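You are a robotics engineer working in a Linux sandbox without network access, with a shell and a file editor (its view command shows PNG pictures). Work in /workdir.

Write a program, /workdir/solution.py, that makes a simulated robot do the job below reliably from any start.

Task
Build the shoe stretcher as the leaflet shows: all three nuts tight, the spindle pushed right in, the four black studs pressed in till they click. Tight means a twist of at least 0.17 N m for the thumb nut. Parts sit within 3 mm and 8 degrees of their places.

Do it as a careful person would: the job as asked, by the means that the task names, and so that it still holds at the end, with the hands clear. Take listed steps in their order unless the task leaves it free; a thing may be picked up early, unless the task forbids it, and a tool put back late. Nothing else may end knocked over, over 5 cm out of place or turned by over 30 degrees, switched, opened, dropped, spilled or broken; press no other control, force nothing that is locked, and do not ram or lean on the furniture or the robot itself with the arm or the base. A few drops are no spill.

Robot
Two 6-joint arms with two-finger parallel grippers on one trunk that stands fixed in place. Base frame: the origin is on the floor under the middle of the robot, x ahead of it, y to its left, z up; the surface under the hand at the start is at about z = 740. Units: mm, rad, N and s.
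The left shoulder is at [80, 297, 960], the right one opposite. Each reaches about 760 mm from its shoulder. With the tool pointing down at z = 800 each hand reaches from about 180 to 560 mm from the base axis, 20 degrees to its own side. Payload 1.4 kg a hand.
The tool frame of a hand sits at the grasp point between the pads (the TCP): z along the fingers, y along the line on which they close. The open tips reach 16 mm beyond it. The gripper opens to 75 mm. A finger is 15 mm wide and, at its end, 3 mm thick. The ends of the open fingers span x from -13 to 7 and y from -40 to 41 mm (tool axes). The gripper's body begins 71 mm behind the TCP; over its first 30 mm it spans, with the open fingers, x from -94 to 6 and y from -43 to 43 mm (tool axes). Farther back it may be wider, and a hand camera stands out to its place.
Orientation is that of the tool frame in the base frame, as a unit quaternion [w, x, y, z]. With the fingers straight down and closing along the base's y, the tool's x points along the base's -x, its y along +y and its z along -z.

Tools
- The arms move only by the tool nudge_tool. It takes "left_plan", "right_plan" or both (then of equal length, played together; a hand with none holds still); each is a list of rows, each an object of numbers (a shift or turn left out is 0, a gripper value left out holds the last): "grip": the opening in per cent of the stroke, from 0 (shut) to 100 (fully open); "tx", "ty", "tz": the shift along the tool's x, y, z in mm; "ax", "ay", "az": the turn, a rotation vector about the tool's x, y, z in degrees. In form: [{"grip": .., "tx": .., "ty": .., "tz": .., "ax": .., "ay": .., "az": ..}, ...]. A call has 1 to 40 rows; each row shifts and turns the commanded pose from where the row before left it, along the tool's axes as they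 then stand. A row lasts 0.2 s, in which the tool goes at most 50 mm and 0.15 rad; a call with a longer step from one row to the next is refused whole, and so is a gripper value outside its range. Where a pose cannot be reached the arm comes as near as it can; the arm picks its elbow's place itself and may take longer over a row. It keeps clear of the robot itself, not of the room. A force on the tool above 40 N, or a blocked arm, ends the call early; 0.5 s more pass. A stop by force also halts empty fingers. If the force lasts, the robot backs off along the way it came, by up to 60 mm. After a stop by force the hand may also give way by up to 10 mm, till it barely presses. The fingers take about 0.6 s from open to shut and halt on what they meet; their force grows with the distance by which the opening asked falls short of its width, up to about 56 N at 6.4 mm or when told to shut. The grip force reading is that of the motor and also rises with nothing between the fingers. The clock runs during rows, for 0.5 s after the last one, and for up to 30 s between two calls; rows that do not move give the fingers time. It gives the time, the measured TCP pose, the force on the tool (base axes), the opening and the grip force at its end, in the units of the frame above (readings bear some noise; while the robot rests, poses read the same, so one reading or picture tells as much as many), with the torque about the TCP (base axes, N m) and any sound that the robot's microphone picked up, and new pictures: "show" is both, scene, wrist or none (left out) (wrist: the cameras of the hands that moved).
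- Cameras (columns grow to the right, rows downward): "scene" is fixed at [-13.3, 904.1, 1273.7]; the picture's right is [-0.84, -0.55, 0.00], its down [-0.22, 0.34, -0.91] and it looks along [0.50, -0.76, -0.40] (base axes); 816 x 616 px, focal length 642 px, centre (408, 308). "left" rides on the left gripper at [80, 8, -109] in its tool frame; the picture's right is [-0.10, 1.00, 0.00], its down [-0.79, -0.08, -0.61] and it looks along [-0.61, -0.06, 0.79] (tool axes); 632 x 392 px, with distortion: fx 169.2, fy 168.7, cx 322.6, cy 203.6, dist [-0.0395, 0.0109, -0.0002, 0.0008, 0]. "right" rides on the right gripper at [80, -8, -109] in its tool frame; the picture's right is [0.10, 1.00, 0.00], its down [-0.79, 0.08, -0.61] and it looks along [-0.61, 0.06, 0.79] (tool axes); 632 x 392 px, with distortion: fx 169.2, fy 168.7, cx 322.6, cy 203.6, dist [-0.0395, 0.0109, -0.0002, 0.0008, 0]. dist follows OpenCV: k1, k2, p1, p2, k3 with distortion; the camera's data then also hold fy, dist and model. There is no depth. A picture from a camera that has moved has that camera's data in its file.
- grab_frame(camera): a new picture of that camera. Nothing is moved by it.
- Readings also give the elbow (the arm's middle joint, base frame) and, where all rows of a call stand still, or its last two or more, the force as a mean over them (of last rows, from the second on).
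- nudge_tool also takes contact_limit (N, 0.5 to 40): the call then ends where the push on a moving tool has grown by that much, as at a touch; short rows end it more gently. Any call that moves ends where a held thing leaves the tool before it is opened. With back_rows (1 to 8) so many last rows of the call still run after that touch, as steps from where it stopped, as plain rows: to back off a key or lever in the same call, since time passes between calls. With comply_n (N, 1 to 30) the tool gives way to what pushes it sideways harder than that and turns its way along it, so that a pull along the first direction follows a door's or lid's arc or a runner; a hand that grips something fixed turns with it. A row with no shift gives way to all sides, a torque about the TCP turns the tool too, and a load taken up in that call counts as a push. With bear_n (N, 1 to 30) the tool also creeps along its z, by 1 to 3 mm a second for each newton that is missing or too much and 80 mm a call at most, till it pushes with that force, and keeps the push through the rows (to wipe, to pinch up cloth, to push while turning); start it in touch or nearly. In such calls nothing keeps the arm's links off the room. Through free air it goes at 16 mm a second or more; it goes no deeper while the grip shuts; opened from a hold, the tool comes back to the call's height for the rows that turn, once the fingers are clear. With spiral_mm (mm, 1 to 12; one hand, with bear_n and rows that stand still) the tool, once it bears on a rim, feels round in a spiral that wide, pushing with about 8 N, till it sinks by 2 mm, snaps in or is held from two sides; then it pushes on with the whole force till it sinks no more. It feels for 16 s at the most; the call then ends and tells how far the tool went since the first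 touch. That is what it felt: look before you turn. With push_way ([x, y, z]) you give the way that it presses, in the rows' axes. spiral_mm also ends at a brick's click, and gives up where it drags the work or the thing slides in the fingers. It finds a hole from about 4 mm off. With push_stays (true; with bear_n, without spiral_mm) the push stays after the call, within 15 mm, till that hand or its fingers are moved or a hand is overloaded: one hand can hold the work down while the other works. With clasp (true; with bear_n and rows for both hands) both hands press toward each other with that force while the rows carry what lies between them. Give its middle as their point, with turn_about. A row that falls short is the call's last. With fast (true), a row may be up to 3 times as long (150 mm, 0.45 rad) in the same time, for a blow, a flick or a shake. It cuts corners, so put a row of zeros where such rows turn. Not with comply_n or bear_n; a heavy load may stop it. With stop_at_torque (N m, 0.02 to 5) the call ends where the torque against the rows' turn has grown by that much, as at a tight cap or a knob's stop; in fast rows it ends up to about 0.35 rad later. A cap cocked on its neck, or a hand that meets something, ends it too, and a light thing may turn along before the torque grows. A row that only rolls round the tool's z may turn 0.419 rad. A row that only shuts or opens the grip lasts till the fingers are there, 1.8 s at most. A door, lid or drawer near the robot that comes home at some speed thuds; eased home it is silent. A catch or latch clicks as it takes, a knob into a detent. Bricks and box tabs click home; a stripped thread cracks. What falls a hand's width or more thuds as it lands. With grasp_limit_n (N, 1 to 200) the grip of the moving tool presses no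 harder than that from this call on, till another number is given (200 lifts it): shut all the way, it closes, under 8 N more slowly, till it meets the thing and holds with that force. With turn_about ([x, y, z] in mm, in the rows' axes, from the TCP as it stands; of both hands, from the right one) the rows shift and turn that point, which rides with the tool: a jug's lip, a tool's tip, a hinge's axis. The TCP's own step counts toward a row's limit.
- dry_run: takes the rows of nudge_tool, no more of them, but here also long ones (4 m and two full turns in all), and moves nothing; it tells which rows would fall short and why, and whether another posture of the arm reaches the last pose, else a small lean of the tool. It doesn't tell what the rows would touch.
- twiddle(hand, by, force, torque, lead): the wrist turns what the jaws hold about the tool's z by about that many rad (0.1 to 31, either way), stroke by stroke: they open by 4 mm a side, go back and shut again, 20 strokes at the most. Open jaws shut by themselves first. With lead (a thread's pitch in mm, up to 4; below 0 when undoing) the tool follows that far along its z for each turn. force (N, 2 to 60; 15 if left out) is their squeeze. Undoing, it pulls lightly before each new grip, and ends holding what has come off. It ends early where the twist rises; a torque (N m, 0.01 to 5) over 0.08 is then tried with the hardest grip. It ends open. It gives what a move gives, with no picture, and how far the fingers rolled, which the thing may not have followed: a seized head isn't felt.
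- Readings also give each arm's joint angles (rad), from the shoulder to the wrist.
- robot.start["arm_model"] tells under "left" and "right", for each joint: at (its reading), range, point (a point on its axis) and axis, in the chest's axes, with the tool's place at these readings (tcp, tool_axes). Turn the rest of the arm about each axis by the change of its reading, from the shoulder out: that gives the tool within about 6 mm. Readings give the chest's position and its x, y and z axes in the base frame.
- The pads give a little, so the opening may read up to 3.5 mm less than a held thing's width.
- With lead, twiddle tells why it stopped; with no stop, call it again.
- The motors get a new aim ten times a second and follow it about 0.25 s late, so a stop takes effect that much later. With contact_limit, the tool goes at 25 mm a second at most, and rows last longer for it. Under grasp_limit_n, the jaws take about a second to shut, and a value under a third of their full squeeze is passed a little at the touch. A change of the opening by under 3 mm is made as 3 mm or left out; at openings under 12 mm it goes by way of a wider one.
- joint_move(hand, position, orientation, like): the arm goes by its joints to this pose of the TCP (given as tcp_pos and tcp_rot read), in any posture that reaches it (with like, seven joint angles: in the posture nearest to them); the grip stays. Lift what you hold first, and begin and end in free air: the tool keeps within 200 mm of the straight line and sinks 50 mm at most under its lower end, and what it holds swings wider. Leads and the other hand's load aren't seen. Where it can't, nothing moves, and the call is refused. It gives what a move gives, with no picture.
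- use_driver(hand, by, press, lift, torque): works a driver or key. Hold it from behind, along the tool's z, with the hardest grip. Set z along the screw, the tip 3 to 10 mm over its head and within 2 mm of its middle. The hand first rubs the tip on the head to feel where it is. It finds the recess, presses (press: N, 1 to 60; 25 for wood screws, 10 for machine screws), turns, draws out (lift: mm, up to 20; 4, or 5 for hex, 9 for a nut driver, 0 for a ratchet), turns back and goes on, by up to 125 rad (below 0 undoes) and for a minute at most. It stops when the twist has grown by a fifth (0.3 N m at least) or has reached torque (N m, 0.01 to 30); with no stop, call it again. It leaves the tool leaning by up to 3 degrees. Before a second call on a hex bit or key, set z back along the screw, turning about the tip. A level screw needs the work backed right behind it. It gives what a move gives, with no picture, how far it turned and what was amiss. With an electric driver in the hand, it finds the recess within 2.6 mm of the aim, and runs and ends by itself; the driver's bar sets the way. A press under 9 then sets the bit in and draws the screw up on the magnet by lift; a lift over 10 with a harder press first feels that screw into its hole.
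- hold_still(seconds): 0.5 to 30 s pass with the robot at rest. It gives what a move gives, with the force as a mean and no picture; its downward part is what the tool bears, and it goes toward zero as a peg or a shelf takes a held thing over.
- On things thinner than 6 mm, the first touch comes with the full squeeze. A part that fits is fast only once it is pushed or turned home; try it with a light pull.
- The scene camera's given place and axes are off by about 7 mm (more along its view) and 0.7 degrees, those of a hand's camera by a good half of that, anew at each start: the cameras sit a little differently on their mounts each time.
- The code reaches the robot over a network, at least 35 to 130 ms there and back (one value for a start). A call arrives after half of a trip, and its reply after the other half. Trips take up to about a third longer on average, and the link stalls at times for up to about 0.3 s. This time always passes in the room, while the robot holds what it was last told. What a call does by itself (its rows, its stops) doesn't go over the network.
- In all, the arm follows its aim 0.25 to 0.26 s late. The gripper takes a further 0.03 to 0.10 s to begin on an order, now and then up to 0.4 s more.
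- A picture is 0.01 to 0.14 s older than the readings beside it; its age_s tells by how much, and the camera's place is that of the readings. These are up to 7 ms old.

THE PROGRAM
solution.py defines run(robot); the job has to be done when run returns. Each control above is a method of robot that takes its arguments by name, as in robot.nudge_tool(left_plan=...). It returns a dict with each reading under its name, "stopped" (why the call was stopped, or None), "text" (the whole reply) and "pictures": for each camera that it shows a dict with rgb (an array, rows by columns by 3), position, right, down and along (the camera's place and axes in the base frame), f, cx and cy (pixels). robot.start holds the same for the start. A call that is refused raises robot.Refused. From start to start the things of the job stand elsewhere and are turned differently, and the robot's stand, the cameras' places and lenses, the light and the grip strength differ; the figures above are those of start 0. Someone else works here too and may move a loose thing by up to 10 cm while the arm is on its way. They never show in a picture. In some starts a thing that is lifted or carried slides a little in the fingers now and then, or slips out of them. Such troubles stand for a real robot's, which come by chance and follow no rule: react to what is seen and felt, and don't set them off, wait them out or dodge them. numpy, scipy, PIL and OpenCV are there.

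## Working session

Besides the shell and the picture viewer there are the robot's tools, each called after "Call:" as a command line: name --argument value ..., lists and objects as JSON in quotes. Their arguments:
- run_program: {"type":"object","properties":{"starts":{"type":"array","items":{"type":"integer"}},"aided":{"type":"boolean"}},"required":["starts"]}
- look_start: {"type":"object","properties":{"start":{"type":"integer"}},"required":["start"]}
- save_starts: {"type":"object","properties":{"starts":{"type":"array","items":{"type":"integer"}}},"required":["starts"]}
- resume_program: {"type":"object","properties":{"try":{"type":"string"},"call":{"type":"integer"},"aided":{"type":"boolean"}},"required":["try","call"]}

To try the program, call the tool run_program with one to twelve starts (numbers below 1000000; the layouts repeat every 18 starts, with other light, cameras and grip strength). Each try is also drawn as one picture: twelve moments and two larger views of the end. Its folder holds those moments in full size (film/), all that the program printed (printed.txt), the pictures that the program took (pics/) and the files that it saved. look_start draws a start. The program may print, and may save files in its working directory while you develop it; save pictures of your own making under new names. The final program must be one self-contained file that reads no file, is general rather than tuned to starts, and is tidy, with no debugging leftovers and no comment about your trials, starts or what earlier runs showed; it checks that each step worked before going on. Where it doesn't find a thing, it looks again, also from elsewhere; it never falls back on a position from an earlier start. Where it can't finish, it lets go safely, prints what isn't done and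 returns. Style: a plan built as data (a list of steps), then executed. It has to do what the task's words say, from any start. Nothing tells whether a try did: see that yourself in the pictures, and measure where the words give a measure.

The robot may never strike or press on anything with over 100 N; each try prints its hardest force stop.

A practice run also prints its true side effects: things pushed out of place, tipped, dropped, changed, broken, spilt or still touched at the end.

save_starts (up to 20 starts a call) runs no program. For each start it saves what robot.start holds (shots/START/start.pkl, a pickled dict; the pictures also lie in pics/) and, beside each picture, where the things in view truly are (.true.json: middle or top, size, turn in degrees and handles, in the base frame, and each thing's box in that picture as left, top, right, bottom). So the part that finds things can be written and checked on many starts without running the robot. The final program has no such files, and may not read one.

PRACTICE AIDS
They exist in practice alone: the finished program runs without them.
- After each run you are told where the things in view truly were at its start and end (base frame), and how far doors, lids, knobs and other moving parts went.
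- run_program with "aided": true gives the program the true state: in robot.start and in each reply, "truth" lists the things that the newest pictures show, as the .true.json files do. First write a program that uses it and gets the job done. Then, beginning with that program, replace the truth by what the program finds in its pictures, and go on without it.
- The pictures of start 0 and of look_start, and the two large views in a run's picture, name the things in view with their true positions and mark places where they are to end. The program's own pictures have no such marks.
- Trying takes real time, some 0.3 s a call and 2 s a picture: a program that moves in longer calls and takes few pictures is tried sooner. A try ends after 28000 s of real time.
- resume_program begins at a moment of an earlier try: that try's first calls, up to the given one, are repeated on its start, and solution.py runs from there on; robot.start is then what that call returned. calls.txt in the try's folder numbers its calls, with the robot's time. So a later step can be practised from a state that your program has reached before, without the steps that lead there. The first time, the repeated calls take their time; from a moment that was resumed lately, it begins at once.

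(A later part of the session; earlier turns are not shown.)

```bash
cd /workdir/src; cat p3_see.py p4_world.py
```

```text
# ---------------------------------------------------------------- pictures

def sample(image, pixels):
    pixels = pixels.astype(np.float32)
    return cv2.remap(image, pixels[..., 0], pixels[..., 1], cv2.INTER_LINEAR, borderMode=cv2.BORDER_REPLICATE)


def step_up(value, width):
    return 0.5 + 0.5 * np.tanh(value / width)


@dataclass
class Outline:
    """Edge points of a shape in a picture."""
    points: np.ndarray
    pixels: np.ndarray
    normals: np.ndarray
    rim: np.ndarray
    colour: np.ndarray
    weight: np.ndarray


class View:
    """A picture with the pose of its camera."""

    def __init__(self, picture):
        self.focal = np.array([picture["f"], picture.get("fy", picture["f"])])
        self.centre = np.array([picture["cx"], picture["cy"]]) - 0.5
        self.lens = np.array(picture.get("dist", [0] * 5), float)
        self.image = cv2.GaussianBlur(np.asarray(picture["rgb"], np.float32) + 20, (0, 0), 0.5)
        self.size = np.array(self.image.shape[1::-1])
        axes = np.array([picture["right"], picture["down"], picture["along"]]).T
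        self.pose = pose(picture["position"], Rotation.from_matrix(axes).as_matrix())
        self.colours, self.blurred = None, {}

    def pixels(self, seen):
        """Where points given in the camera's axes fall."""
        x = seen[..., :2] / np.maximum(seen[..., 2:], 1e-3)
        r2 = np.minimum((x * x).sum(-1, keepdims=True), 8)
        k1, k2, p1, p2 = self.lens[:4]
        skew = 2 * x[..., :1] * x[..., 1:] * [p1, p2] + (r2 + 2 * x * x) * [p2, p1]
        return (x * (1 + k1 * r2 + k2 * r2 * r2) + skew) * self.focal + self.centre

    def project(self, points):
        return self.pixels(carry(inverse(self.pose), points))

    def inside(self, pixels, margin=3):
        return (pixels > margin).all(-1) & (pixels < self.size - 1 - margin).all(-1)

    def ground(self, pixels, height=TABLE):
        """Where the pixels' rays meet a level plane; rays that miss it end far away."""
        matrix = np.array([[self.focal[0], 0, self.centre[0]], [0, self.focal[1], self.centre[1]], [0, 0, 1]])
        x = cv2.undistortPointsIter(np.asarray(pixels, float).reshape(-1, 1, 2), matrix, self.lens,
                                    None, None, (1, 20, 0)).reshape(-1, 2)
        rays = np.c_[x, np.ones(len(x))] @ self.pose[:3, :3].T
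        return self.pose[:3, 3] + rays * (height - self.pose[2, 3]) / np.minimum(rays[:, 2:], -1e-3)

    def sort_colours(self):
        """Rates every pixel for each material, by how it differs from the bare table."""
        light = np.log(self.image)
        grid = np.mgrid[10:self.size[0]:12, 10:self.size[1] // 2:8].reshape(2, -1).T
        spots = self.ground(grid)
        ahead = (spots[:, 0] > 200) & (spots[:, 0] < 750) & (np.abs(spots[:, 1]) < 550)
        tones = light[grid[:, 1], grid[:, 0]][ahead if ahead.sum() > 50 else slice(None)]
        warmth = tones[:, 0] - tones[:, 2]
        light = light - np.median(tones[np.abs(warmth - np.percentile(warmth, 30, method="nearest")) < 0.06], 0)
        warmth, level = light[..., 0] - light[..., 2], light.mean(2)
        warm, blue = step_up(warmth - 0.22, 0.1), step_up(-warmth - 0.3, 0.14)
        plain = (1 - warm) * (1 - blue)
        red = warm * step_up(light[..., 0] - 2 * light[..., 1] + light[..., 2] - 0.25, 0.12)
        maps = {BLUE: blue, WOOD: warm - red, BRASS: warm - red, BLACK: step_up(-level - 0.4, 0.2) * plain,
                RED: red, WHITE: step_up(level - 0.25, 0.1) * plain, STEEL: 1 - warm}
        self.colours = np.stack([maps[c] for c in sorted(maps)], -1).astype(np.float32)

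    def soft_colours(self, blur):
        if blur not in self.blurred:
            self.blurred[blur] = cv2.GaussianBlur(self.colours, (0, 0), blur)
        return self.blurred[blur]

    def outline(self, shape, T, screens=(), spacing=1.5):
        """The shape's edge points that no screen, a (shape, pose) pair, hides."""
        eye = self.pose[:3, 3]
        i, rim = shape.visible(carry(inverse(T), eye))
        M = inverse(self.pose) @ T
        seen = carry(M, shape.points[i])
        pixels = self.pixels(seen)
        along = (self.pixels(seen + 0.2 * shape.tangents[i] @ M[:3, :3].T) - pixels) / 0.2
        normals = unit(along[:, ::-1] * [1, -1])
        outward = shape.face_b[i] + shape.face_a[i] * (shape.colour[i] != HOLE)[:, None]
        normals *= np.sign(((self.pixels(seen + 0.2 * outward @ M[:3, :3].T) - pixels) * normals).sum(1))[:, None]
        weight = shape.lengths[i] * norm(along) / spacing
        keep = (seen[:, 2] > 15) & self.inside(pixels) & (i * 0.618034 % 1 < weight)
        points, middle = carry(T, shape.points[i]), carry(T, shape.middle) - eye
        for screen, S in screens:
            other = carry(S, screen.middle) - eye
            cone = screen.radius / norm(other) + shape.radius / norm(middle)
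            if keep.any() and (cone > 0.9 or norm(unit(other) - unit(middle)) < 1.3 * cone):
                back = inverse(S)
                keep[keep] = ~screen.hides(carry(back, eye), carry(back, points[keep]))
        return Outline(points[keep], pixels[keep], normals[keep], rim[keep], shape.colour[i[keep]],
                       np.clip(weight[keep], 1, 2))

    def edges(self, outline, reach):
        """For each outline point, how far off the picture's nearest edge is and how strong it is."""
        steps = np.arange(-reach - 1, reach + 1.01, 0.5)
        lines = outline.pixels[:, None] + steps[:, None] * outline.normals[:, None]
        aside = outline.normals[:, None, ::-1] * [0.7, -0.7]
        profile = sum(sample(self.image, lines + k * aside) for k in (-1, 0, 1))
        change = (profile[:, 2:] - profile[:, :-2]) / profile.mean(1, keepdims=True)
        level = change.mean(2, keepdims=True)
        slope = np.sqrt(level[..., 0] ** 2 + 1.5 * ((change - level) ** 2).sum(2))
        inner, steps = slope[:, 1:-1], steps[2:-2]
        peaks = (inner >= slope[:, 2:]) & (inner > slope[:, :-2])
        best = np.argmax(peaks * np.sqrt(inner) * np.exp(-0.5 * (steps / (0.8 * reach)) ** 2), axis=1)
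        rows = np.arange(len(best))
        a, b, c = (slope[rows, best + k] for k in range(3))
        offset = steps[best] + 0.25 * (a - c) / np.minimum(a - 2 * b + c, -1e-6)
        return np.clip(offset, -reach, reach), b * peaks.any(1)

    def evidence(self, outline, reach, T):
        """Normal equations for the small move, in the axes of T, that lays the outline on the edges."""
        if len(outline.points) < 6:
            return np.zeros((6, 6)), np.zeros(6)
        offset, strength = self.edges(outline, reach)
        seen = carry(inverse(self.pose), outline.points)
        axes = (inverse(self.pose) @ T)[:3, :3].T
        slide = ((self.pixels(seen + 0.01 * axes[:, None]) - outline.pixels) * outline.normals).sum(2).T / 0.01
        rows = np.c_[np.cross(carry(inverse(T), outline.points), slide), slide]
        weight = outline.weight * np.clip((strength - 0.03) / 0.12, 0, 1) / (1 + (offset / max(reach / 3, 0.5)) ** 2) ** 2
        weight *= np.where(outline.colour == STEEL, 1.2, 2.0) * min(1, 4 / np.sqrt(len(weight)))
        return rows.T @ (rows * weight[:, None]), rows.T @ (weight * offset)

    def agreement(self, outline):
        """From 0 to 1: how well edges and colours bear the outline out."""
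        if outline.rim.sum() < 6:
            return 0.0
        offset, strength = self.edges(outline, 2)
        hit = np.clip((strength - 0.03) / 0.05, 0, 1) * np.exp(-0.5 * (offset / 0.55) ** 2)
        return float(np.average(hit, weights=outline.weight * np.where(outline.rim, 1, 0.5)))

    def search(self, outline, T, doubt, rounds=6, tries=250):
        """The pose near T that best fits the colours; doubt is a covariance of moves in the axes of T."""
        use = outline.rim & ((outline.colour != STEEL) | (outline.colour[outline.rim] == STEEL).all())
        if use.sum() < 6:
            return T
        points, normals, colour = carry(inverse(T), outline.points[use]), outline.normals[use], outline.colour[use]
        root, M = np.linalg.cholesky(doubt + 1e-10 * np.eye(6)), inverse(self.pose) @ T
        first = np.clip(np.sqrt(np.diag(doubt)[3:].max()) * self.focal[0] / norm(M[:3, 3]), 1, 6)
        mean, width, dice = np.zeros(6), np.ones(6), np.random.default_rng(0)
        for k in range(rounds):
            blur = max(1, round(first * 0.65 ** k))
            draws = mean + dice.normal(size=(tries, 6)) * width
            moves = draws @ root.T
            moved = points @ Rotation.from_rotvec(moves[:, :3]).as_matrix().transpose(0, 2, 1) + moves[:, None, 3:]
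            pixels, colours = self.pixels(carry(M, moved)), self.soft_colours(blur)
            spots = [np.clip(np.rint(pixels + s * blur * normals).astype(int), 0, self.size - 1) for s in (-1.2, 1.2)]
            within, without = (colours[p[..., 1], p[..., 0], colour] for p in spots)
            score = (within - without).mean(1) - 0.003 * (draws ** 2).sum(1)
            best = draws[np.argsort(-score)[:tries // 15]]
            mean, width = best.mean(0), 1.1 * best.std(0) + 0.1 * width
        return T @ nudge(root @ mean)

    def refine(self, shape, T, doubt, screens=(), reaches=(3, 2, 1.5)):
        """The pose near T that best fits the edges."""
        moved = np.zeros(6)
        for reach in reaches:
            H, g = self.evidence(self.outline(shape, T, screens), reach, T)
            step = np.linalg.solve(np.eye(6) + doubt @ H, doubt @ (g + H @ moved)) - moved
            T, moved = T @ nudge(step), moved + step
        return T


# ---------------------------------------------------------------- what is known

def on_table(T, degrees, mm):
    """The covariance, in the axes of T, of sliding and turning on a level surface."""
    M = np.kron(np.eye(2), T[:3, :3].T)
    return M @ scatter((0.02, 0.02, degrees), (mm, mm, 0.03)) @ M.T


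class Thing:
    """A part or fixture. Its holder is a hand, the frame or, on the table, None."""

    def __init__(self, world, kind, T, doubt):
        self.world, self.kind, self.shape = world, kind, SHAPES[kind]
        self.slot = world.reserve(6)
        self.place(T, doubt)

    def place(self, T, doubt, holder=None):
        self.holder, self.local = holder, inverse(holder.pose()) @ T if holder else T
        self.world.doubt[self.slot, :] = self.world.doubt[:, self.slot] = 0
        self.unsettle(doubt)

    def unsettle(self, doubt):
        self.world.doubt[self.slot, self.slot] += doubt

    def pose(self):
        return self.holder.pose() @ self.local if self.holder else self.local

    def sway(self):
        """How the thing moves with each unknown of the world."""
        J = self.holder.sway() if self.holder else np.zeros((6, len(self.world.doubt)))
        J[:, self.slot] += twist_map(self.pose())
        return J

    def play(self, degrees, mm):
        """The covariance of the ways in which it may have been moved."""
        if isinstance(self.holder, Arm):
            return scatter(degrees, mm / 2)
        return scatter(degrees / 4, mm / 4) if self.holder else on_table(self.pose(), degrees, mm)


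class Arm:
    """An arm's readings, and the calibration that turns them into the true pose of its tool."""

    SPREAD = np.r_[[1.2 * DEG] * 5, 2.5 * DEG, [2.0] * 3, [0.25 * DEG] * 3, [1.0] * 3, np.array([0.1, 0.3, 0.4]) * DEG]
    SAG_JOINTS, SAG = (1, 3, 4), np.array([0.06, 0.45, 0.85]) * DEG
    SLACK = scatter(0.13, 0.45)

    def __init__(self, world, name):
        self.world, self.name, self.side = world, name, SIDES[name]
        self.slot, self.slack = world.reserve(len(self.SPREAD)), world.reserve(6)
        world.doubt[self.slot, self.slot] = np.diag(self.SPREAD ** 2)
        world.doubt[self.slack, self.slack] = self.SLACK
        self.reading, self.opening, self.mount, self.known = None, 75.0, None, None

    def read(self, reply):
        w, x, y, z = reply[f"{self.name}_tcp_rot"]
        reading = pose(reply[f"{self.name}_tcp_pos"], Rotation.from_quat([x, y, z, w]).as_matrix())
        if self.reading is not None:
            mm, degrees = gap_between(self.reading, reading)
            keep, world = np.exp(-0.15 * np.sqrt(mm + 3 * degrees)), self.world
            world.errors[self.slack] *= keep
            world.doubt[self.slack, :] *= keep
            world.doubt[:, self.slack] *= keep
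            world.doubt[self.slack, self.slack] += (1 - keep ** 2) * self.SLACK
        self.reading, self.opening, self.known = reading, reply[f"{self.name}_gripper_width"], None
        self.force = np.array(reply[f"{self.name}_force"], float)
        self.torque = np.array(reply[f"{self.name}_ft_torque"], float)

    def _terms(self, q):
        """The stand's pose, the joints' errors, the tool's offset and the levers of the hand's weight."""
        errors, frames = self.world.errors[self.slot], arm_chain(self.side, q)
        tilt = np.r_[self.world.errors[self.world.tilt], 0]
        stand = shift(*errors[6:9]) @ spin(tilt, 1 / DEG, arm_base(0))
        weight = carry(frames[5], -70 * Z)
        levers = np.array([np.cross(Z, weight - frames[j][:3, 3]) @ frames[j][:3, int(j < 4)] / 100
                           for j in self.SAG_JOINTS])
        offsets = errors[:6].copy()
        offsets[list(self.SAG_JOINTS)] += levers * (self.SAG + errors[15:])
        return stand, offsets, nudge(errors[9:15] + self.world.errors[self.slack]), levers

    def pose(self):
        if self.known is None:
            q = arm_joints(self.side, self.reading)
            stand, offsets, tool, levers = self._terms(q)
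            frames = [stand @ F for F in arm_chain(self.side, q + offsets)]
            T, J = frames[6] @ tool, np.zeros((6, len(self.world.doubt)))
            joints = np.array([twist_map(F)[:, axis] for F, axis in zip(frames, (2, 1, 1, 1, 0, 2))]).T
            J[:, self.world.tilt] = twist_map(pose(arm_base(0)))[:, :2]
            J[:, self.slot] = np.c_[joints, np.eye(6)[:, 3:], twist_map(T), joints[:, self.SAG_JOINTS] * levers]
            J[:, self.slack] = twist_map(T)
            self.known = T, J
        return self.known[0]

    def sway(self):
        self.pose()
        return self.known[1].copy()

    def reading_for(self, T):
        """What the arm reads when its tool truly is at T."""
        stand, offsets, tool, _ = self._terms(arm_joints(self.side, T))
        return arm_chain(self.side, arm_joints(self.side, inverse(stand) @ T @ inverse(tool)) - offsets)[6]

    def bodies(self, T=None):
        T = self.pose() if T is None else T
        return [(FINGERS[s], T @ shift(y=s * self.opening / 2)) for s in FINGERS] + [(PALM, T)]

    def find_mount(self, picture):
        """Where the camera sits on the hand, from the outline of the open fingers."""
        view = View(picture)
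        view.pose = inverse(self.reading) @ view.pose
        level = np.log(view.image).mean(2)
        view.colours = np.dstack([level < np.median(level[330:380, 300:350]) + 0.45] * HOLE).astype(np.float32)
        *fingers, palm = self.bodies(np.eye(4))
        both = Shape([(carry(T, corners), BLACK) for shape, T in fingers for corners in shape.corners], crease=179)
        lever = twist_map(view.pose)
        doubt = lever @ scatter(0.25, 3.5) @ lever.T
        T = view.search(view.outline(both, np.eye(4), [palm]), np.eye(4), doubt)
        self.mount = inverse(view.refine(both, T, doubt, [palm], (3, 2, 1.5, 1.5))) @ view.pose


class World:
    """A Kalman filter over the errors of both arms and the poses of all things."""

    MATCH = 0.5

    def __init__(self, room=200):
        self.errors, self.doubt, self.used = np.zeros(room), np.zeros((room, room)), 0
        self.tilt = self.reserve(2)
        self.doubt[self.tilt, self.tilt] = np.eye(2) * DEG ** 2
        self.arms, self.things = [], []

    def reserve(self, count):
        self.used += count
        return slice(self.used - count, self.used)

    def screens(self, but=None):
        return [body for arm in self.arms for body in arm.bodies()] + \
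            [(thing.shape, thing.pose()) for thing in self.things if thing is not but]

    def view(self, arm, picture):
        view = View(picture)
        view.pose = arm.pose() @ arm.mount
        view.sort_colours()
        return view

    def track(self, arm, view, thing, wide=True):
        """Fits a thing to a picture and learns from it. True: seen; False: not there; None: out of sight."""
        T, screens, shape = thing.pose(), self.screens(thing), thing.shape
        outline = view.outline(shape, T, screens)
        if outline.rim.sum() < 12:
            return None
        J = twist_map(inverse(T)) @ (thing.sway() - arm.sway())
        best, pixel = (0, T, 0), norm(T[:3, 3] - view.pose[:3, 3]) / view.focal[0]
        tries = [(0, False), (0, True)] + [(thing.play(size, size), True) for size in (3, 10) if wide]
        for play, search in tries:
            doubt = 2 * J @ self.doubt @ J.T + play + scatter(0.15, 0.2)
            found = view.refine(shape, view.search(outline, T, doubt) if search else T, doubt, screens)
            score = view.agreement(view.outline(shape, found, screens))
            if score > best[0] + 0.03:
                best = (score, found, play)
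            if score > self.MATCH + 0.2:
                break
        thing.score, found, play = best
        if thing.score < self.MATCH:
            return False
        H, g = view.evidence(view.outline(shape, found, screens), 1.5, found)
        soften = np.linalg.inv(np.eye(6) + H @ scatter(0.2 * pixel / shape.radius / DEG, 0.1 * pixel))
        H, g = soften @ H, soften @ (g + H @ move_of(inverse(T) @ found))
        thing.unsettle(play)
        expected = J @ self.doubt @ J.T
        gain = np.linalg.inv(np.eye(6) + H @ expected)
        if (gain @ g) @ expected @ (gain @ g) > 30:
            thing.unsettle(thing.play(3, 3))
            gain = np.linalg.inv(np.eye(6) + H @ J @ self.doubt @ J.T)
        reach = self.doubt @ J.T
        self.doubt -= reach @ gain @ H @ reach.T
        self.doubt = (self.doubt + self.doubt.T) / 2
        self.correct(reach @ gain @ g)
        view.pose = arm.pose() @ arm.mount
        return True

    def correct(self, change):
        self.errors += change
        for thing in self.things:
            thing.local = thing.local @ nudge(change[thing.slot])
        for arm in self.arms:
            arm.known = None
```

```bash
cd /workdir/src; cat p5_hand.py lab.py lab2.py exp.py build.py
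```

```text
# ---------------------------------------------------------------- moving

class Hand(Arm):
    """Moves one arm. Goals are true poses; the aim is the commanded pose, in the arm's own reckoning."""

    def __init__(self, world, name, robot):
        super().__init__(world, name)
        self.robot, self.load = robot, None
        self.read(robot.start)
        self.aim = self.reading
        self.find_mount(robot.start["pictures"][name])

    def call(self, control, **options):
        reply = getattr(self.robot, control)(**options)
        for arm in self.world.arms:
            arm.read(reply)
        self.text, self.stopped = reply["text"], reply["stopped"]
        self.picture = (reply.get("pictures") or {}).get(self.name)
        self.short = "out of reach" in self.text
        if self.stopped or self.short:
            self.aim = self.reading
        if self.load and ("left the tool" in self.text):
            raise Trouble(f"the {self.load.kind} slipped out")

    def rows(self, aims, pace):
        """Rows that lead through the aims, each with the aim at which it ends."""
        here = self.aim
        for aim in aims:
            mm, degrees = gap_between(here, aim)
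            count, start = max(1, int(np.ceil(max(mm / pace, degrees / min(8, pace / 2)) - 1e-6))), here
            for k in range(1, count + 1):
                there = blend(start, aim, k / count)
                move = move_of(inverse(here) @ there) / np.repeat([DEG, 1], 3)
                yield dict(zip(("ax", "ay", "az", "tx", "ty", "tz"), move.tolist())), there
                here = there

    def go(self, goals, pace=35, grip=None, look=False, **options):
        """Goes through true poses at so many mm a row. False if it was stopped on the way."""
        return self.drive([self.reading_for(T) for T in goals], pace, grip, look, **options)

    def drive(self, aims, pace=35, grip=None, look=False, **options):
        steps = list(self.rows(aims, pace))
        if grip is not None:
            steps[0][0]["grip"] = float(np.clip(grip / 0.75, 0, 100))
        for first in range(0, len(steps), 40):
            part = steps[first:first + 40]
            if look and first + 40 >= len(steps):
                options["show"] = "wrist"
            self.aim = part[-1][1]
            self.call("nudge_tool", **{f"{self.name}_plan": [row for row, _ in part]}, **options)
            if self.stopped or self.short:
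                return False
        return True

    def sweep(self, A, B):
        """Poses from A to B along which the joints turn evenly and the height changes evenly."""
        qa, qb = arm_joints(self.side, A), arm_joints(self.side, B)
        count = int(np.abs(qb - qa).max() / 0.12) + 1
        path = []
        for share in np.arange(1, count) / count:
            T = arm_chain(self.side, qa + (qb - qa) * share)[6]
            T[2, 3] = A[2, 3] + (B[2, 3] - A[2, 3]) * share
            path.append(T)
        return path + [B]

    def travel(self, goal, height, **options):
        here = self.pose()
        A, B = (shift(z=max(0, height - T[2, 3])) @ T for T in (here, goal))
        return self.go([A, *self.sweep(A, B), goal], **options)

    def grip(self, width, look=False, **options):
        self.drive([self.aim], grip=width, look=look, **options)

    def look(self, *wanted):
        """Updates the things near the camera; tells which of the wanted ones are where they should be."""
        world = self.world
        picture = self.picture or self.robot.grab_frame(camera=self.name)["pictures"][self.name]
        self.view, self.picture = world.view(self, picture), None
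        eye = self.view.pose[:3, 3]
        near = [t for t in world.things if t not in wanted and norm(t.pose()[:3, 3] - eye) < 400
                and self.view.inside(self.view.project(t.pose()[:3, 3]))]
        near.sort(key=lambda t: norm(t.pose()[:3, 3] - eye) / t.shape.radius)
        for thing in near[:6]:
            world.track(self, self.view, thing, wide=False)
        for thing in wanted:
            thing.unsettle(thing.play(0.3, 0.5))
        return [world.track(self, self.view, thing) for thing in wanted]
import pickle, time, os
np.set_printoptions(precision=2,suppress=True,linewidth=200)
NAMES={'stretcher frame':'frame','heel block':'heel','wedge':'wedge','brass bearing':'bearing','link plate':'link','thumb nut':'nut','pressure stud':'stud','spindle board':'board','plug block':'rack','spindle':'spindle','left toe block':'left toe','right toe block':'right toe'}
def truepose(t):
    k=NAMES[t['name']]; x,y,z=t['centre']
    return flat(x,y,t['yaw'],764. if k=='spindle' else t['foot_top_z'][0])
def drawview(view,objs,sc=2,screens=()):
    im=cv2.resize(np.clip(view.image[...,::-1]-20,0,255).astype(np.uint8),None,fx=sc,fy=sc,interpolation=cv2.INTER_CUBIC)
    for k,(sh,T) in enumerate(objs):
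        o=view.outline(sh,T,[b for j,b in enumerate(objs) if j!=k]+list(screens),spacing=2.5)
        for (u,v),r in zip((o.pixels+.5)*sc-.5,o.rim): cv2.circle(im,(int(u*16),int(v*16)),10,(0,255,0) if r else (255,0,255),-1,cv2.LINE_AA,4)
    return im
class Tap:
    def __init__(s,robot): s.robot=robot; s.start=robot.start; s.Refused=robot.Refused; s.n=0; s.truth=list(robot.start.get('truth',[])); s.log=[('start',{},robot.start)]; s.last=robot.start
    def __getattr__(s,name):
        def f(**k):
            r=getattr(s.robot,name)(**k); s.n+=1; s.log.append((name,k,r)); s.last=r
            if r.get('truth'): s.truth=r['truth']
            ex=[l for l in r['text'].split('\n') if l.strip() and not any(l.startswith(k) for k in ['t:','left_','right_','chest','left joints allow','right joints allow'])]
            if ex and name!='grab_frame': print('   #%d'%s.n,name,' | '.join(ex))
            return r
        return f
    def save(s): pickle.dump(s.log,open('log.pkl','wb'))
_look=Hand.look
def look(self,*wanted):
    t0=time.process_time()
    for t in self.world.things: t.score=None
    out=_look(self,*wanted); w=self.world
    print('   look#%d'%self.robot.n,self.name[0],[t.kind for t in wanted],' '.join(str(o)[0]+':%.2f'%(t.score or 0) for t,o in zip(wanted,out)))
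    os.makedirs('v',exist_ok=True)
    if not self.robot.__dict__.get('replay'): cv2.imwrite('v/%03d.jpg'%self.robot.n,drawview(self.view,[(t.shape,t.pose()) for t in w.things],2,[b for a in w.arms for b in a.bodies()])[:560],[1,88])
    return out
Hand.look=look
def seed(world,truth):
    for t in truth:
        k=NAMES.get(t['name'])
        if k and not any(u.kind==k and norm(u.pose()[:2,3]-t['centre'][:2])<12 for u in world.things):
            T=truepose(t); d=on_table(T,.6,1.)
            if k in('spindle','link','stud'): d=d+scatter(.3,.3)
            world.things.append(Thing(world,k,T,d))
def setup(robot):
    w=World(); L,R=Hand(w,'left',robot),Hand(w,'right',robot); w.arms=[L,R]; L.picture=R.picture=None; seed(w,robot.truth); return w,L,R
def show(T): return f'{T[:3,3]} rot {turn_of(T)/DEG}'
import io
class _P(pickle.Pickler):
    def persistent_id(s,o):
        if isinstance(o,Tap): return ('robot',)
        if isinstance(o,Shape):
            for k,v in SHAPES.items():
                if v is o: return ('shape',k)
        if isinstance(o,View): return ('none',)
        if isinstance(o,type) and globals().get(o.__name__) is o and o.__module__==Thing.__module__: return ('cls',o.__name__)
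class _U(pickle.Unpickler):
    def persistent_load(s,p): return {'robot':lambda:s.robot,'shape':lambda:SHAPES[p[1]],'none':lambda:None,'cls':lambda:globals()[p[1]]}[p[0]]()
def _key(r): return '/workdir/w/ck/%.1f_%.1f_%.1f.pkl'%(r['t'],sum(r['left_tcp_pos']),sum(r['right_tcp_pos']))
def checkpoint(tap,tag,obj):
    r=[x[2] for x in tap.log if 'left_tcp_pos' in x[2]][-1]
    with open(_key(r),'wb') as f: _P(f).dump((tap.n,tag,obj))
    print('=== checkpoint',tag,'call',tap.n)
def restore(tap):
    if tap.start['t']==0: return None,None
    num=lambda n:np.array(os.path.basename(n)[:-4].split('_'),float)
    n=min(os.listdir('/workdir/w/ck'),key=lambda n:np.abs(num(n)-num(_key(tap.start))).sum())
    u=_U(open('/workdir/w/ck/'+n,'rb')); u.robot=tap; tap.n,tag,obj=u.load(); print('restored',n,tag,_key(tap.start)); return tag,obj
SEAT={'left toe':shift(80,22,4),'right toe':shift(80,-22,4),'bearing':shift(27,0,4),'wedge':shift(71.5,0,4),'heel':shift(-92.1,0,4),'link':shift(27,0,35)}
def get(w,kind,i=0): return [t for t in w.things if t.kind==kind][i]
def off(t,goal): return move_of(inverse(goal)@t.pose())/np.repeat([DEG,1],3)
def state(h,tag,t=None,goal=None):
    s=f'#{h.robot.n} {tag} F{h.force} M{h.torque} w{h.opening} a-r{(h.aim[:3,3]-h.reading[:3,3]).round(1)}'
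    if t is not None: s+=f' off {off(t,goal)}'
    print(s)
def sync(h):
    h.call('joint_move',hand=h.name,position=h.reading[:3,3].tolist(),orientation=np.roll(Rotation.from_matrix(h.reading[:3,:3]).as_quat(),1).tolist()); h.aim=h.reading
def pick(h,t,G,opening,lift=40,height=860):
    h.travel(shift(z=45)@t.pose()@G,height,grip=opening,look=True); h.look(t)
    h.go([shift(z=8)@t.pose()@G],pace=15); settle(h,t.pose()@G,1,1.5); state(h,'at grasp',h,t.pose()@G)
    h.grip(0)
    T=t.pose(); t.place(T,scatter(2,1.5),h); h.load=t
    h.go([shift(z=lift)@h.pose()],pace=15,look=True); h.look(t); state(h,'lifted'); print('  in hand',move_of(G@t.local)/np.repeat([DEG,1],3))
def settle(h,T,tol=.4,tolz=1.,n=8,point=(0,0,0)):
    h.go([T],pace=3); errs=[]
    for k in range(n):
        e=carry(T,point)-carry(h.pose(),point); errs.append(e.round(1).tolist())
        if norm(e[:2])<tol and abs(e[2])<tolz: break
        h.drive([shift(*(e*[.8,.8,.6]))@h.aim],pace=.5)
    print('   settle',errs)
def aimat(h,t,T): return T@inverse(t.local)
def release(h,t,holder,opening,up=50):
    T=t.pose(); h.load=None; t.place(T,scatter(.7,.7),holder); h.grip(opening)
    if holder: holder.unsettle(holder.play(1,1))
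    h.drive([shift(z=up)@h.aim],pace=12,look=True); h.look(*([holder] if holder else []),t); sync(h)
def way(h): return (h.pose()[:3,:3].T@-Z).tolist()
def press(h,n,rows=3,look=True,**k):
    h.call('nudge_tool',**{h.name+'_plan':[{'tz':0.}]*rows},bear_n=n,push_way=way(h),show='wrist' if look else 'none',**k); h.aim=h.reading
def rel(h,x=0,y=0,z=0,pace=2,**k): return h.drive([shift(x,y,z)@h.aim],pace=pace,**k)
def wiggle(h,r,turns=3,down=0,**k):
    s=np.linspace(0,1,8*turns+1)[1:]
    return h.drive([shift(r*u*np.cos(u*turns*2*np.pi),r*u*np.sin(u*turns*2*np.pi),-down*u)@h.aim for u in s]+[shift(z=-down)@h.aim],pace=30,**k)
def stages(robot,*steps):
    tap=Tap(robot); tag,w=restore(tap)
    try:
        if w is None: w,L,R=setup(tap)
        names=[s.__name__ for s in steps]
        for s in steps[names.index(tag)+1 if tag else 0:]:
            s(w,*w.arms); checkpoint(tap,s.__name__,w)
    finally: tap.save()
def ease(h,T,pace,**k):
    lag=np.clip(h.aim[:3,3]-h.reading[:3,3],-2,2)*[.8,.8,0]
    h.drive([shift(*lag)@h.reading_for(T)],pace,**k)
def wig(h,T,r,deg,about,**k):
    us=np.arange(1,21)/20; a=us*2*np.pi*10/3; s=np.sin(np.pi*us)**.7*(us<1); s[-1]=0
    h.go([shift(r*si*np.cos(ai),r*si*np.sin(ai))@spin(Z,deg*si*np.sin(ai*.6),about)@T for si,ai in zip(s,a)],pace=30,**k)
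def fit(h,t,f,S,entry,end,about=(0,0,0),over=5,deg=1.5):
    at=lambda z:aimat(h,t,f.pose()@shift(z=z)@S); H=lambda:off(t,f.pose()@S)[5]
    h.travel(at(entry+14),850,look=True,pace=25); h.look(f,t)
    h.go([at(entry+6)],pace=3,look=True); h.look(f,t); state(h,'hover',t,f.pose()@S)
    ease(h,at(entry+1),2); state(h,'hover',t,f.pose()@S)
    ease(h,at(entry-6),2); state(h,'enter',t,f.pose()@S); aim=entry-6; r=2
    for k in range(14):
        z=H()
        if z<end+1.5 and aim<=end-over: return True
        if z>aim+3.5 and z>end+1.5:
            if r>5: return False
            aim=z-5; wig(h,at(aim),r,deg,carry(f.pose()@S,about)); r+=1; state(h,'wiggled',t,f.pose()@S)
        else:
            aim=max(z-14,end-over); h.go([at(aim)],pace=4); r=2; state(h,'down',t,f.pose()@S)
def pick(h,t,G,opening,lift=40,height=850):
    h.travel(shift(z=45)@t.pose()@G,height,grip=opening,look=True); h.look(t)
    h.go([shift(z=8)@t.pose()@G],pace=15); ease(h,shift(z=-1.5)@t.pose()@G,4); state(h,'at grasp',h,t.pose()@G)
    h.grip(0)
    T=t.pose(); t.place(T,scatter(2,1.5),h); h.load=t
    h.go([shift(z=lift)@h.pose()],pace=15,look=True); h.look(t); state(h,'lifted'); print('  in hand',move_of(G@t.local)/np.repeat([DEG,1],3))
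PECKS=[(r*np.cos(2.4*k),r*np.sin(2.4*k),r*.8*np.sin(1.7*k)) for k in range(20) for r in [.55*np.sqrt(k)]]
def fit(h,t,f,S,entry,end,about=(0,0,0),over=5):
    k=0
    at=lambda z:aimat(h,t,f.pose()@shift(*PECKS[k][:2],z)@S@spin(Z,PECKS[k][2],about)); H=lambda:off(t,f.pose()@S)[5]
    h.travel(at(entry+16),850,look=True,pace=30); h.look(f,t)
    h.go([at(entry+5)],pace=4,look=True); h.look(f,t); state(h,'hover',t,f.pose()@S)
    aim=entry-7; ease(h,at(aim),3); state(h,'enter',t,f.pose()@S)
    while k<19:
        z=H()
        if z<end+2 and aim<=end-over: return True
        if z>aim+4.5 and z>end+2:
            k+=1; aim=z-7; h.go([at(z+6),at(z+3),at(aim)],pace=4); state(h,'peck%d'%k,t,f.pose()@S)
        else:
            k=0; aim=max(z-16,end-over); h.go([at(aim)],pace=5); state(h,'down',t,f.pose()@S)
def turnrows(deg,down=0):
    n=int(np.ceil(abs(deg)/23)); return [{'az':deg/n,'tz':down/n}]*n
def raw(h,rows,**k):
    for r in rows: h.aim=h.aim@nudge(np.array([r.get(a,0) for a in ("ax", "ay", "az", "tx", "ty", "tz")])*np.repeat([DEG,1],3))
    h.call('nudge_tool',**{h.name+'_plan':rows},**k)
def truth(h,name): return [(t['centre'],t['yaw']) for t in h.robot.truth if t['name']==name]
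def s_frame(w,L,R):
    L.travel(tool_pose((150,560,960),70),900)
    for p,y in (((380,-280,900),0),((350,-100,880),30)): R.travel(tool_pose(p,y),880,look=True); R.look()
    f=get(w,'frame'); G=tool_pose((-3,0,16.8),180)
    pick(R,f,G,40,lift=25)
    R.travel(aimat(R,f,flat(320,-5,-90,746)),800,pace=15); R.go([aimat(R,f,flat(320,-5,-90,738))],pace=2); state(R,'down')
    T=f.pose(); release(R,f,None,36,60); print(show(f.pose()))
def toe(w,R,kind,side):
    f,t=get(w,'frame'),get(w,kind); S=SEAT[kind]
    pick(R,t,tool_pose((-52,.5*side,29),180),40)
    R.travel(aimat(R,t,f.pose()@shift(z=58)@S),860,look=True,pace=20); R.look(f,t)
    for k in range(3):
        settle(R,aimat(R,t,f.pose()@shift(z=49.5)@S)); R.look(f,t); state(R,'hover',t,f.pose()@S)
        if norm(off(t,f.pose()@S)[3:5])<.5: break
    for k in range(4):
        rel(R,z=-2,pace=.7); state(R,'down',t,f.pose()@S)
    R.look(f,t); state(R,'down',t,f.pose()@S)
    if off(t,f.pose()@S)[5]>45:
        wiggle(R,3,look=True); R.look(f,t); state(R,'wiggled',t,f.pose()@S)
    if off(t,f.pose()@S)[5]<45:
        for k in range(4):
            rel(R,z=-9,pace=2); state(R,'down',t,f.pose()@S)
        R.look(f,t); state(R,'down',t,f.pose()@S)
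        for k in range(4):
            rel(R,z=-3,pace=1); state(R,'down',t,f.pose()@S)
        R.look(f,t); state(R,'down',t,f.pose()@S)
    release(R,t,f,33); print('rest',off(t,f.pose()@S))
def s_toeR(w,L,R): toe(w,R,'right toe',-1)
def s_toeL(w,L,R): toe(w,R,'left toe',1)


def put(w,h,t,S,entry,end,opening,about=(0,0,0),over=5):
    f=get(w,'frame'); print(fit(h,t,f,S,entry,end,about,over))
    release(h,t,f,opening); t.place(f.pose()@S,scatter(1,1),f)
def s_wedge(w,L,R):
    R.travel(tool_pose((200,-480,930),-30),900)
    t=get(w,'wedge'); pick(L,t,tool_pose((-5,0,39.2-11+16),0),45); put(w,L,t,SEAT['wedge'],36,10,30,over=1)
def s_bearing(w,L,R):
    t=get(w,'bearing'); pick(L,t,tool_pose((0,0,29.6-9+16),180),45); put(w,L,t,SEAT['bearing']@spin(Z,180),31,13,26,over=1)
def s_heel(w,L,R):
    t=get(w,'heel'); pick(L,t,tool_pose((0,0,30),90),55); put(w,L,t,SEAT['heel'],46,0,46,(2,13.5,0))
def s_link(w,L,R):
    t=get(w,'link'); pick(L,t,tool_pose((0,0,13),-90),42); put(w,L,t,SEAT['link']@spin(Z,180),16,10,30,over=1)

def s_nut0(w,L,R):
    L.travel(tool_pose((150,560,960),70),900)
    f,t=get(w,'frame'),get(w,'nut'); t.local=flat(*t.local[:2,3],0); pick(R,t,tool_pose((0,0,4.5+16),45),42)
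    print(fit(R,t,f,shift(27,-24,39)@spin(Z,90),12,5,over=2))
def s_nut1(w,L,R):
    f,t=get(w,'frame'),get(w,'nut'); S=shift(27,-24,39); h=R; h.load=None; t.place(t.pose(),scatter(1,1),f)
    raw(h,turnrows(86),grasp_limit_n=15); state(h,'first')
    for k in range(9):
        raw(h,[{'grip':42}]+turnrows(-180),show='wrist'); t.unsettle(scatter(.3,.5)); f.unsettle(f.play(2,2)); h.look(f,t)
        want=carry(t.pose(),(0,0,20.5)); print('   centre',want-h.pose()[:3,3],truth(h,'thumb nut')[0],truth(h,'stretcher frame'))
        h.drive([h.reading_for(tool_pose(want,139))],pace=5)
        raw(h,[{'grip':0}]+turnrows(180,.5)); state(h,'turned %.1f %.1f'%(h.robot.last['t'],turn_of(inverse(h.reading)@h.aim)[2]/DEG),t,f.pose()@S)

def s_nut2(w,L,R):
    f,t=get(w,'frame'),get(w,'nut'); S=shift(27,-24,39); h=R
    def back():
        raw(h,[{'grip':42}]+turnrows(-turn_of(inverse(h.reading_for(tool_pose(h.pose()[:3,3],135)))@h.aim)[2]/DEG),show='wrist'); t.unsettle(scatter(.3,.5)); f.unsettle(f.play(4,2)); h.look(f,t)
        want=carry(f.pose()@S,(0,0,21)); print('   centre',want-h.pose()[:3,3],truth(h,'thumb nut')[0],truth(h,'stretcher frame')); sync(h)
        h.drive([h.reading_for(tool_pose(want,135))],pace=5)
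    def st(tag): state(h,tag+' t%.1f rolllag %.1f yaw %.0f'%(h.robot.last['t'],turn_of(inverse(h.reading)@h.aim)[2]/DEG,yaw_of(h.pose()@DOWN)))
    for k in range(2): back(); raw(h,[{'grip':0}]+turnrows(170),grasp_limit_n=200); st('full')
    back(); raw(h,[{'grip':0}]+turnrows(80))
    for j in range(3):
        for k in range(4 if j==0 else 7):
            raw(h,[{'az':12.}]*2+[{'az':0.}]*2,show='wrist'); st('step'); print('     ',truth(h,'thumb nut')[0],truth(h,'stretcher frame')); h.picture=None
            turned=abs(truth(h,'stretcher frame')[0][1]-yaw_of(f.pose()))>4
            if h.torque[2]>.2 or turned: break
        if turned or h.torque[2]>.2: break
        back(); raw(h,[{'grip':0}])
    f.place(truepose([t for t in h.robot.truth if t['name']=='stretcher frame'][0]),on_table(f.pose(),1,1))
    back(); raw(h,[{'grip':0}]); raw(h,[{'tz':6.}]*5); st('pressed')
    for k in range(8):
        raw(h,[{'az':2.}]*2+[{'az':0.}]*2,show='wrist'); st('step'); print('     ',truth(h,'thumb nut')[0],truth(h,'stretcher frame')); h.picture=None
        if h.torque[2]>.33: break
    raw(h,[{'tz':-6.}]*5)
    f.place(truepose([t for t in h.robot.truth if t['name']=='stretcher frame'][0]),on_table(f.pose(),1,1))
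    back(); h.go([shift(z=60)@h.pose()])
def s_stud(w,L,R):
    f,t=get(w,'frame'),get(w,'stud',3); h=R; t.local=pose(t.local[:3,3]); pick(R,t,tool_pose((0,0,8+16),0),32)
    S=shift(72,-25.1,38.9-6)@spin(Z,180); print(fit(R,t,f,S,6,3,over=4))
    for k in range(8):
        rel(h,z=-6,pace=3); state(h,'press',t,f.pose()@S)
        if 'click' in h.text: break
    rel(h,z=6*k,pace=6); release(h,t,f,24); print(off(t,f.pose()@S),truth(h,'pressure stud'))
def s_spindle(w,L,R):
    f,t=get(w,'frame'),get(w,'spindle'); h=L
    R.travel(tool_pose((330,-330,900),30),900)
    pick(L,t,tool_pose((-15,0,6),0),36); S=shift(-52,0,18.3)
    at=lambda x:aimat(h,t,f.pose()@shift(x)@S)
    h.travel(shift(z=50)@at(-190),850,look=True); h.look(f,t); h.go([at(-190)],pace=8,look=True); h.look(f,t); state(h,'before',t,f.pose()@S)
    h.go([at(-165)],pace=5); h.go([at(-85)],pace=12); state(h,'in',t,f.pose()@S)
    release(h,t,f,40); G=tool_pose((-104,0,5),0)
    h.go([shift(z=50)@t.pose()@G,t.pose()@G],pace=15); h.grip(0); t.place(t.pose(),scatter(.5,1),h)
    for x in (-60,-40,-25,-15,-10,-5,0,5,10):
        h.go([at(x)],pace=5,look=True); h.picture=None; state(h,'in %d'%x,t,f.pose()@S); print('    ',truth(h,'spindle'),truth(h,'stretcher frame'),truth(h,'brass bearing'))
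def run(robot): stages(robot,s_frame,s_toeR,s_toeL,s_wedge,s_bearing,s_heel,s_link,s_nut0,s_nut1,s_nut2,s_spindle)
import sys,glob
parts=''.join(open(f).read() for f in sorted(glob.glob('/workdir/src/p[0-9]*.py')))
open('/workdir/dev/core.py','w').write(parts)
if len(sys.argv)>1:
    extra=''.join('\n\n'+open(f'/workdir/src/{a}.py').read() for a in sys.argv[1:] if a!='final')
    open('/workdir/solution.py','w').write(parts+extra)
```

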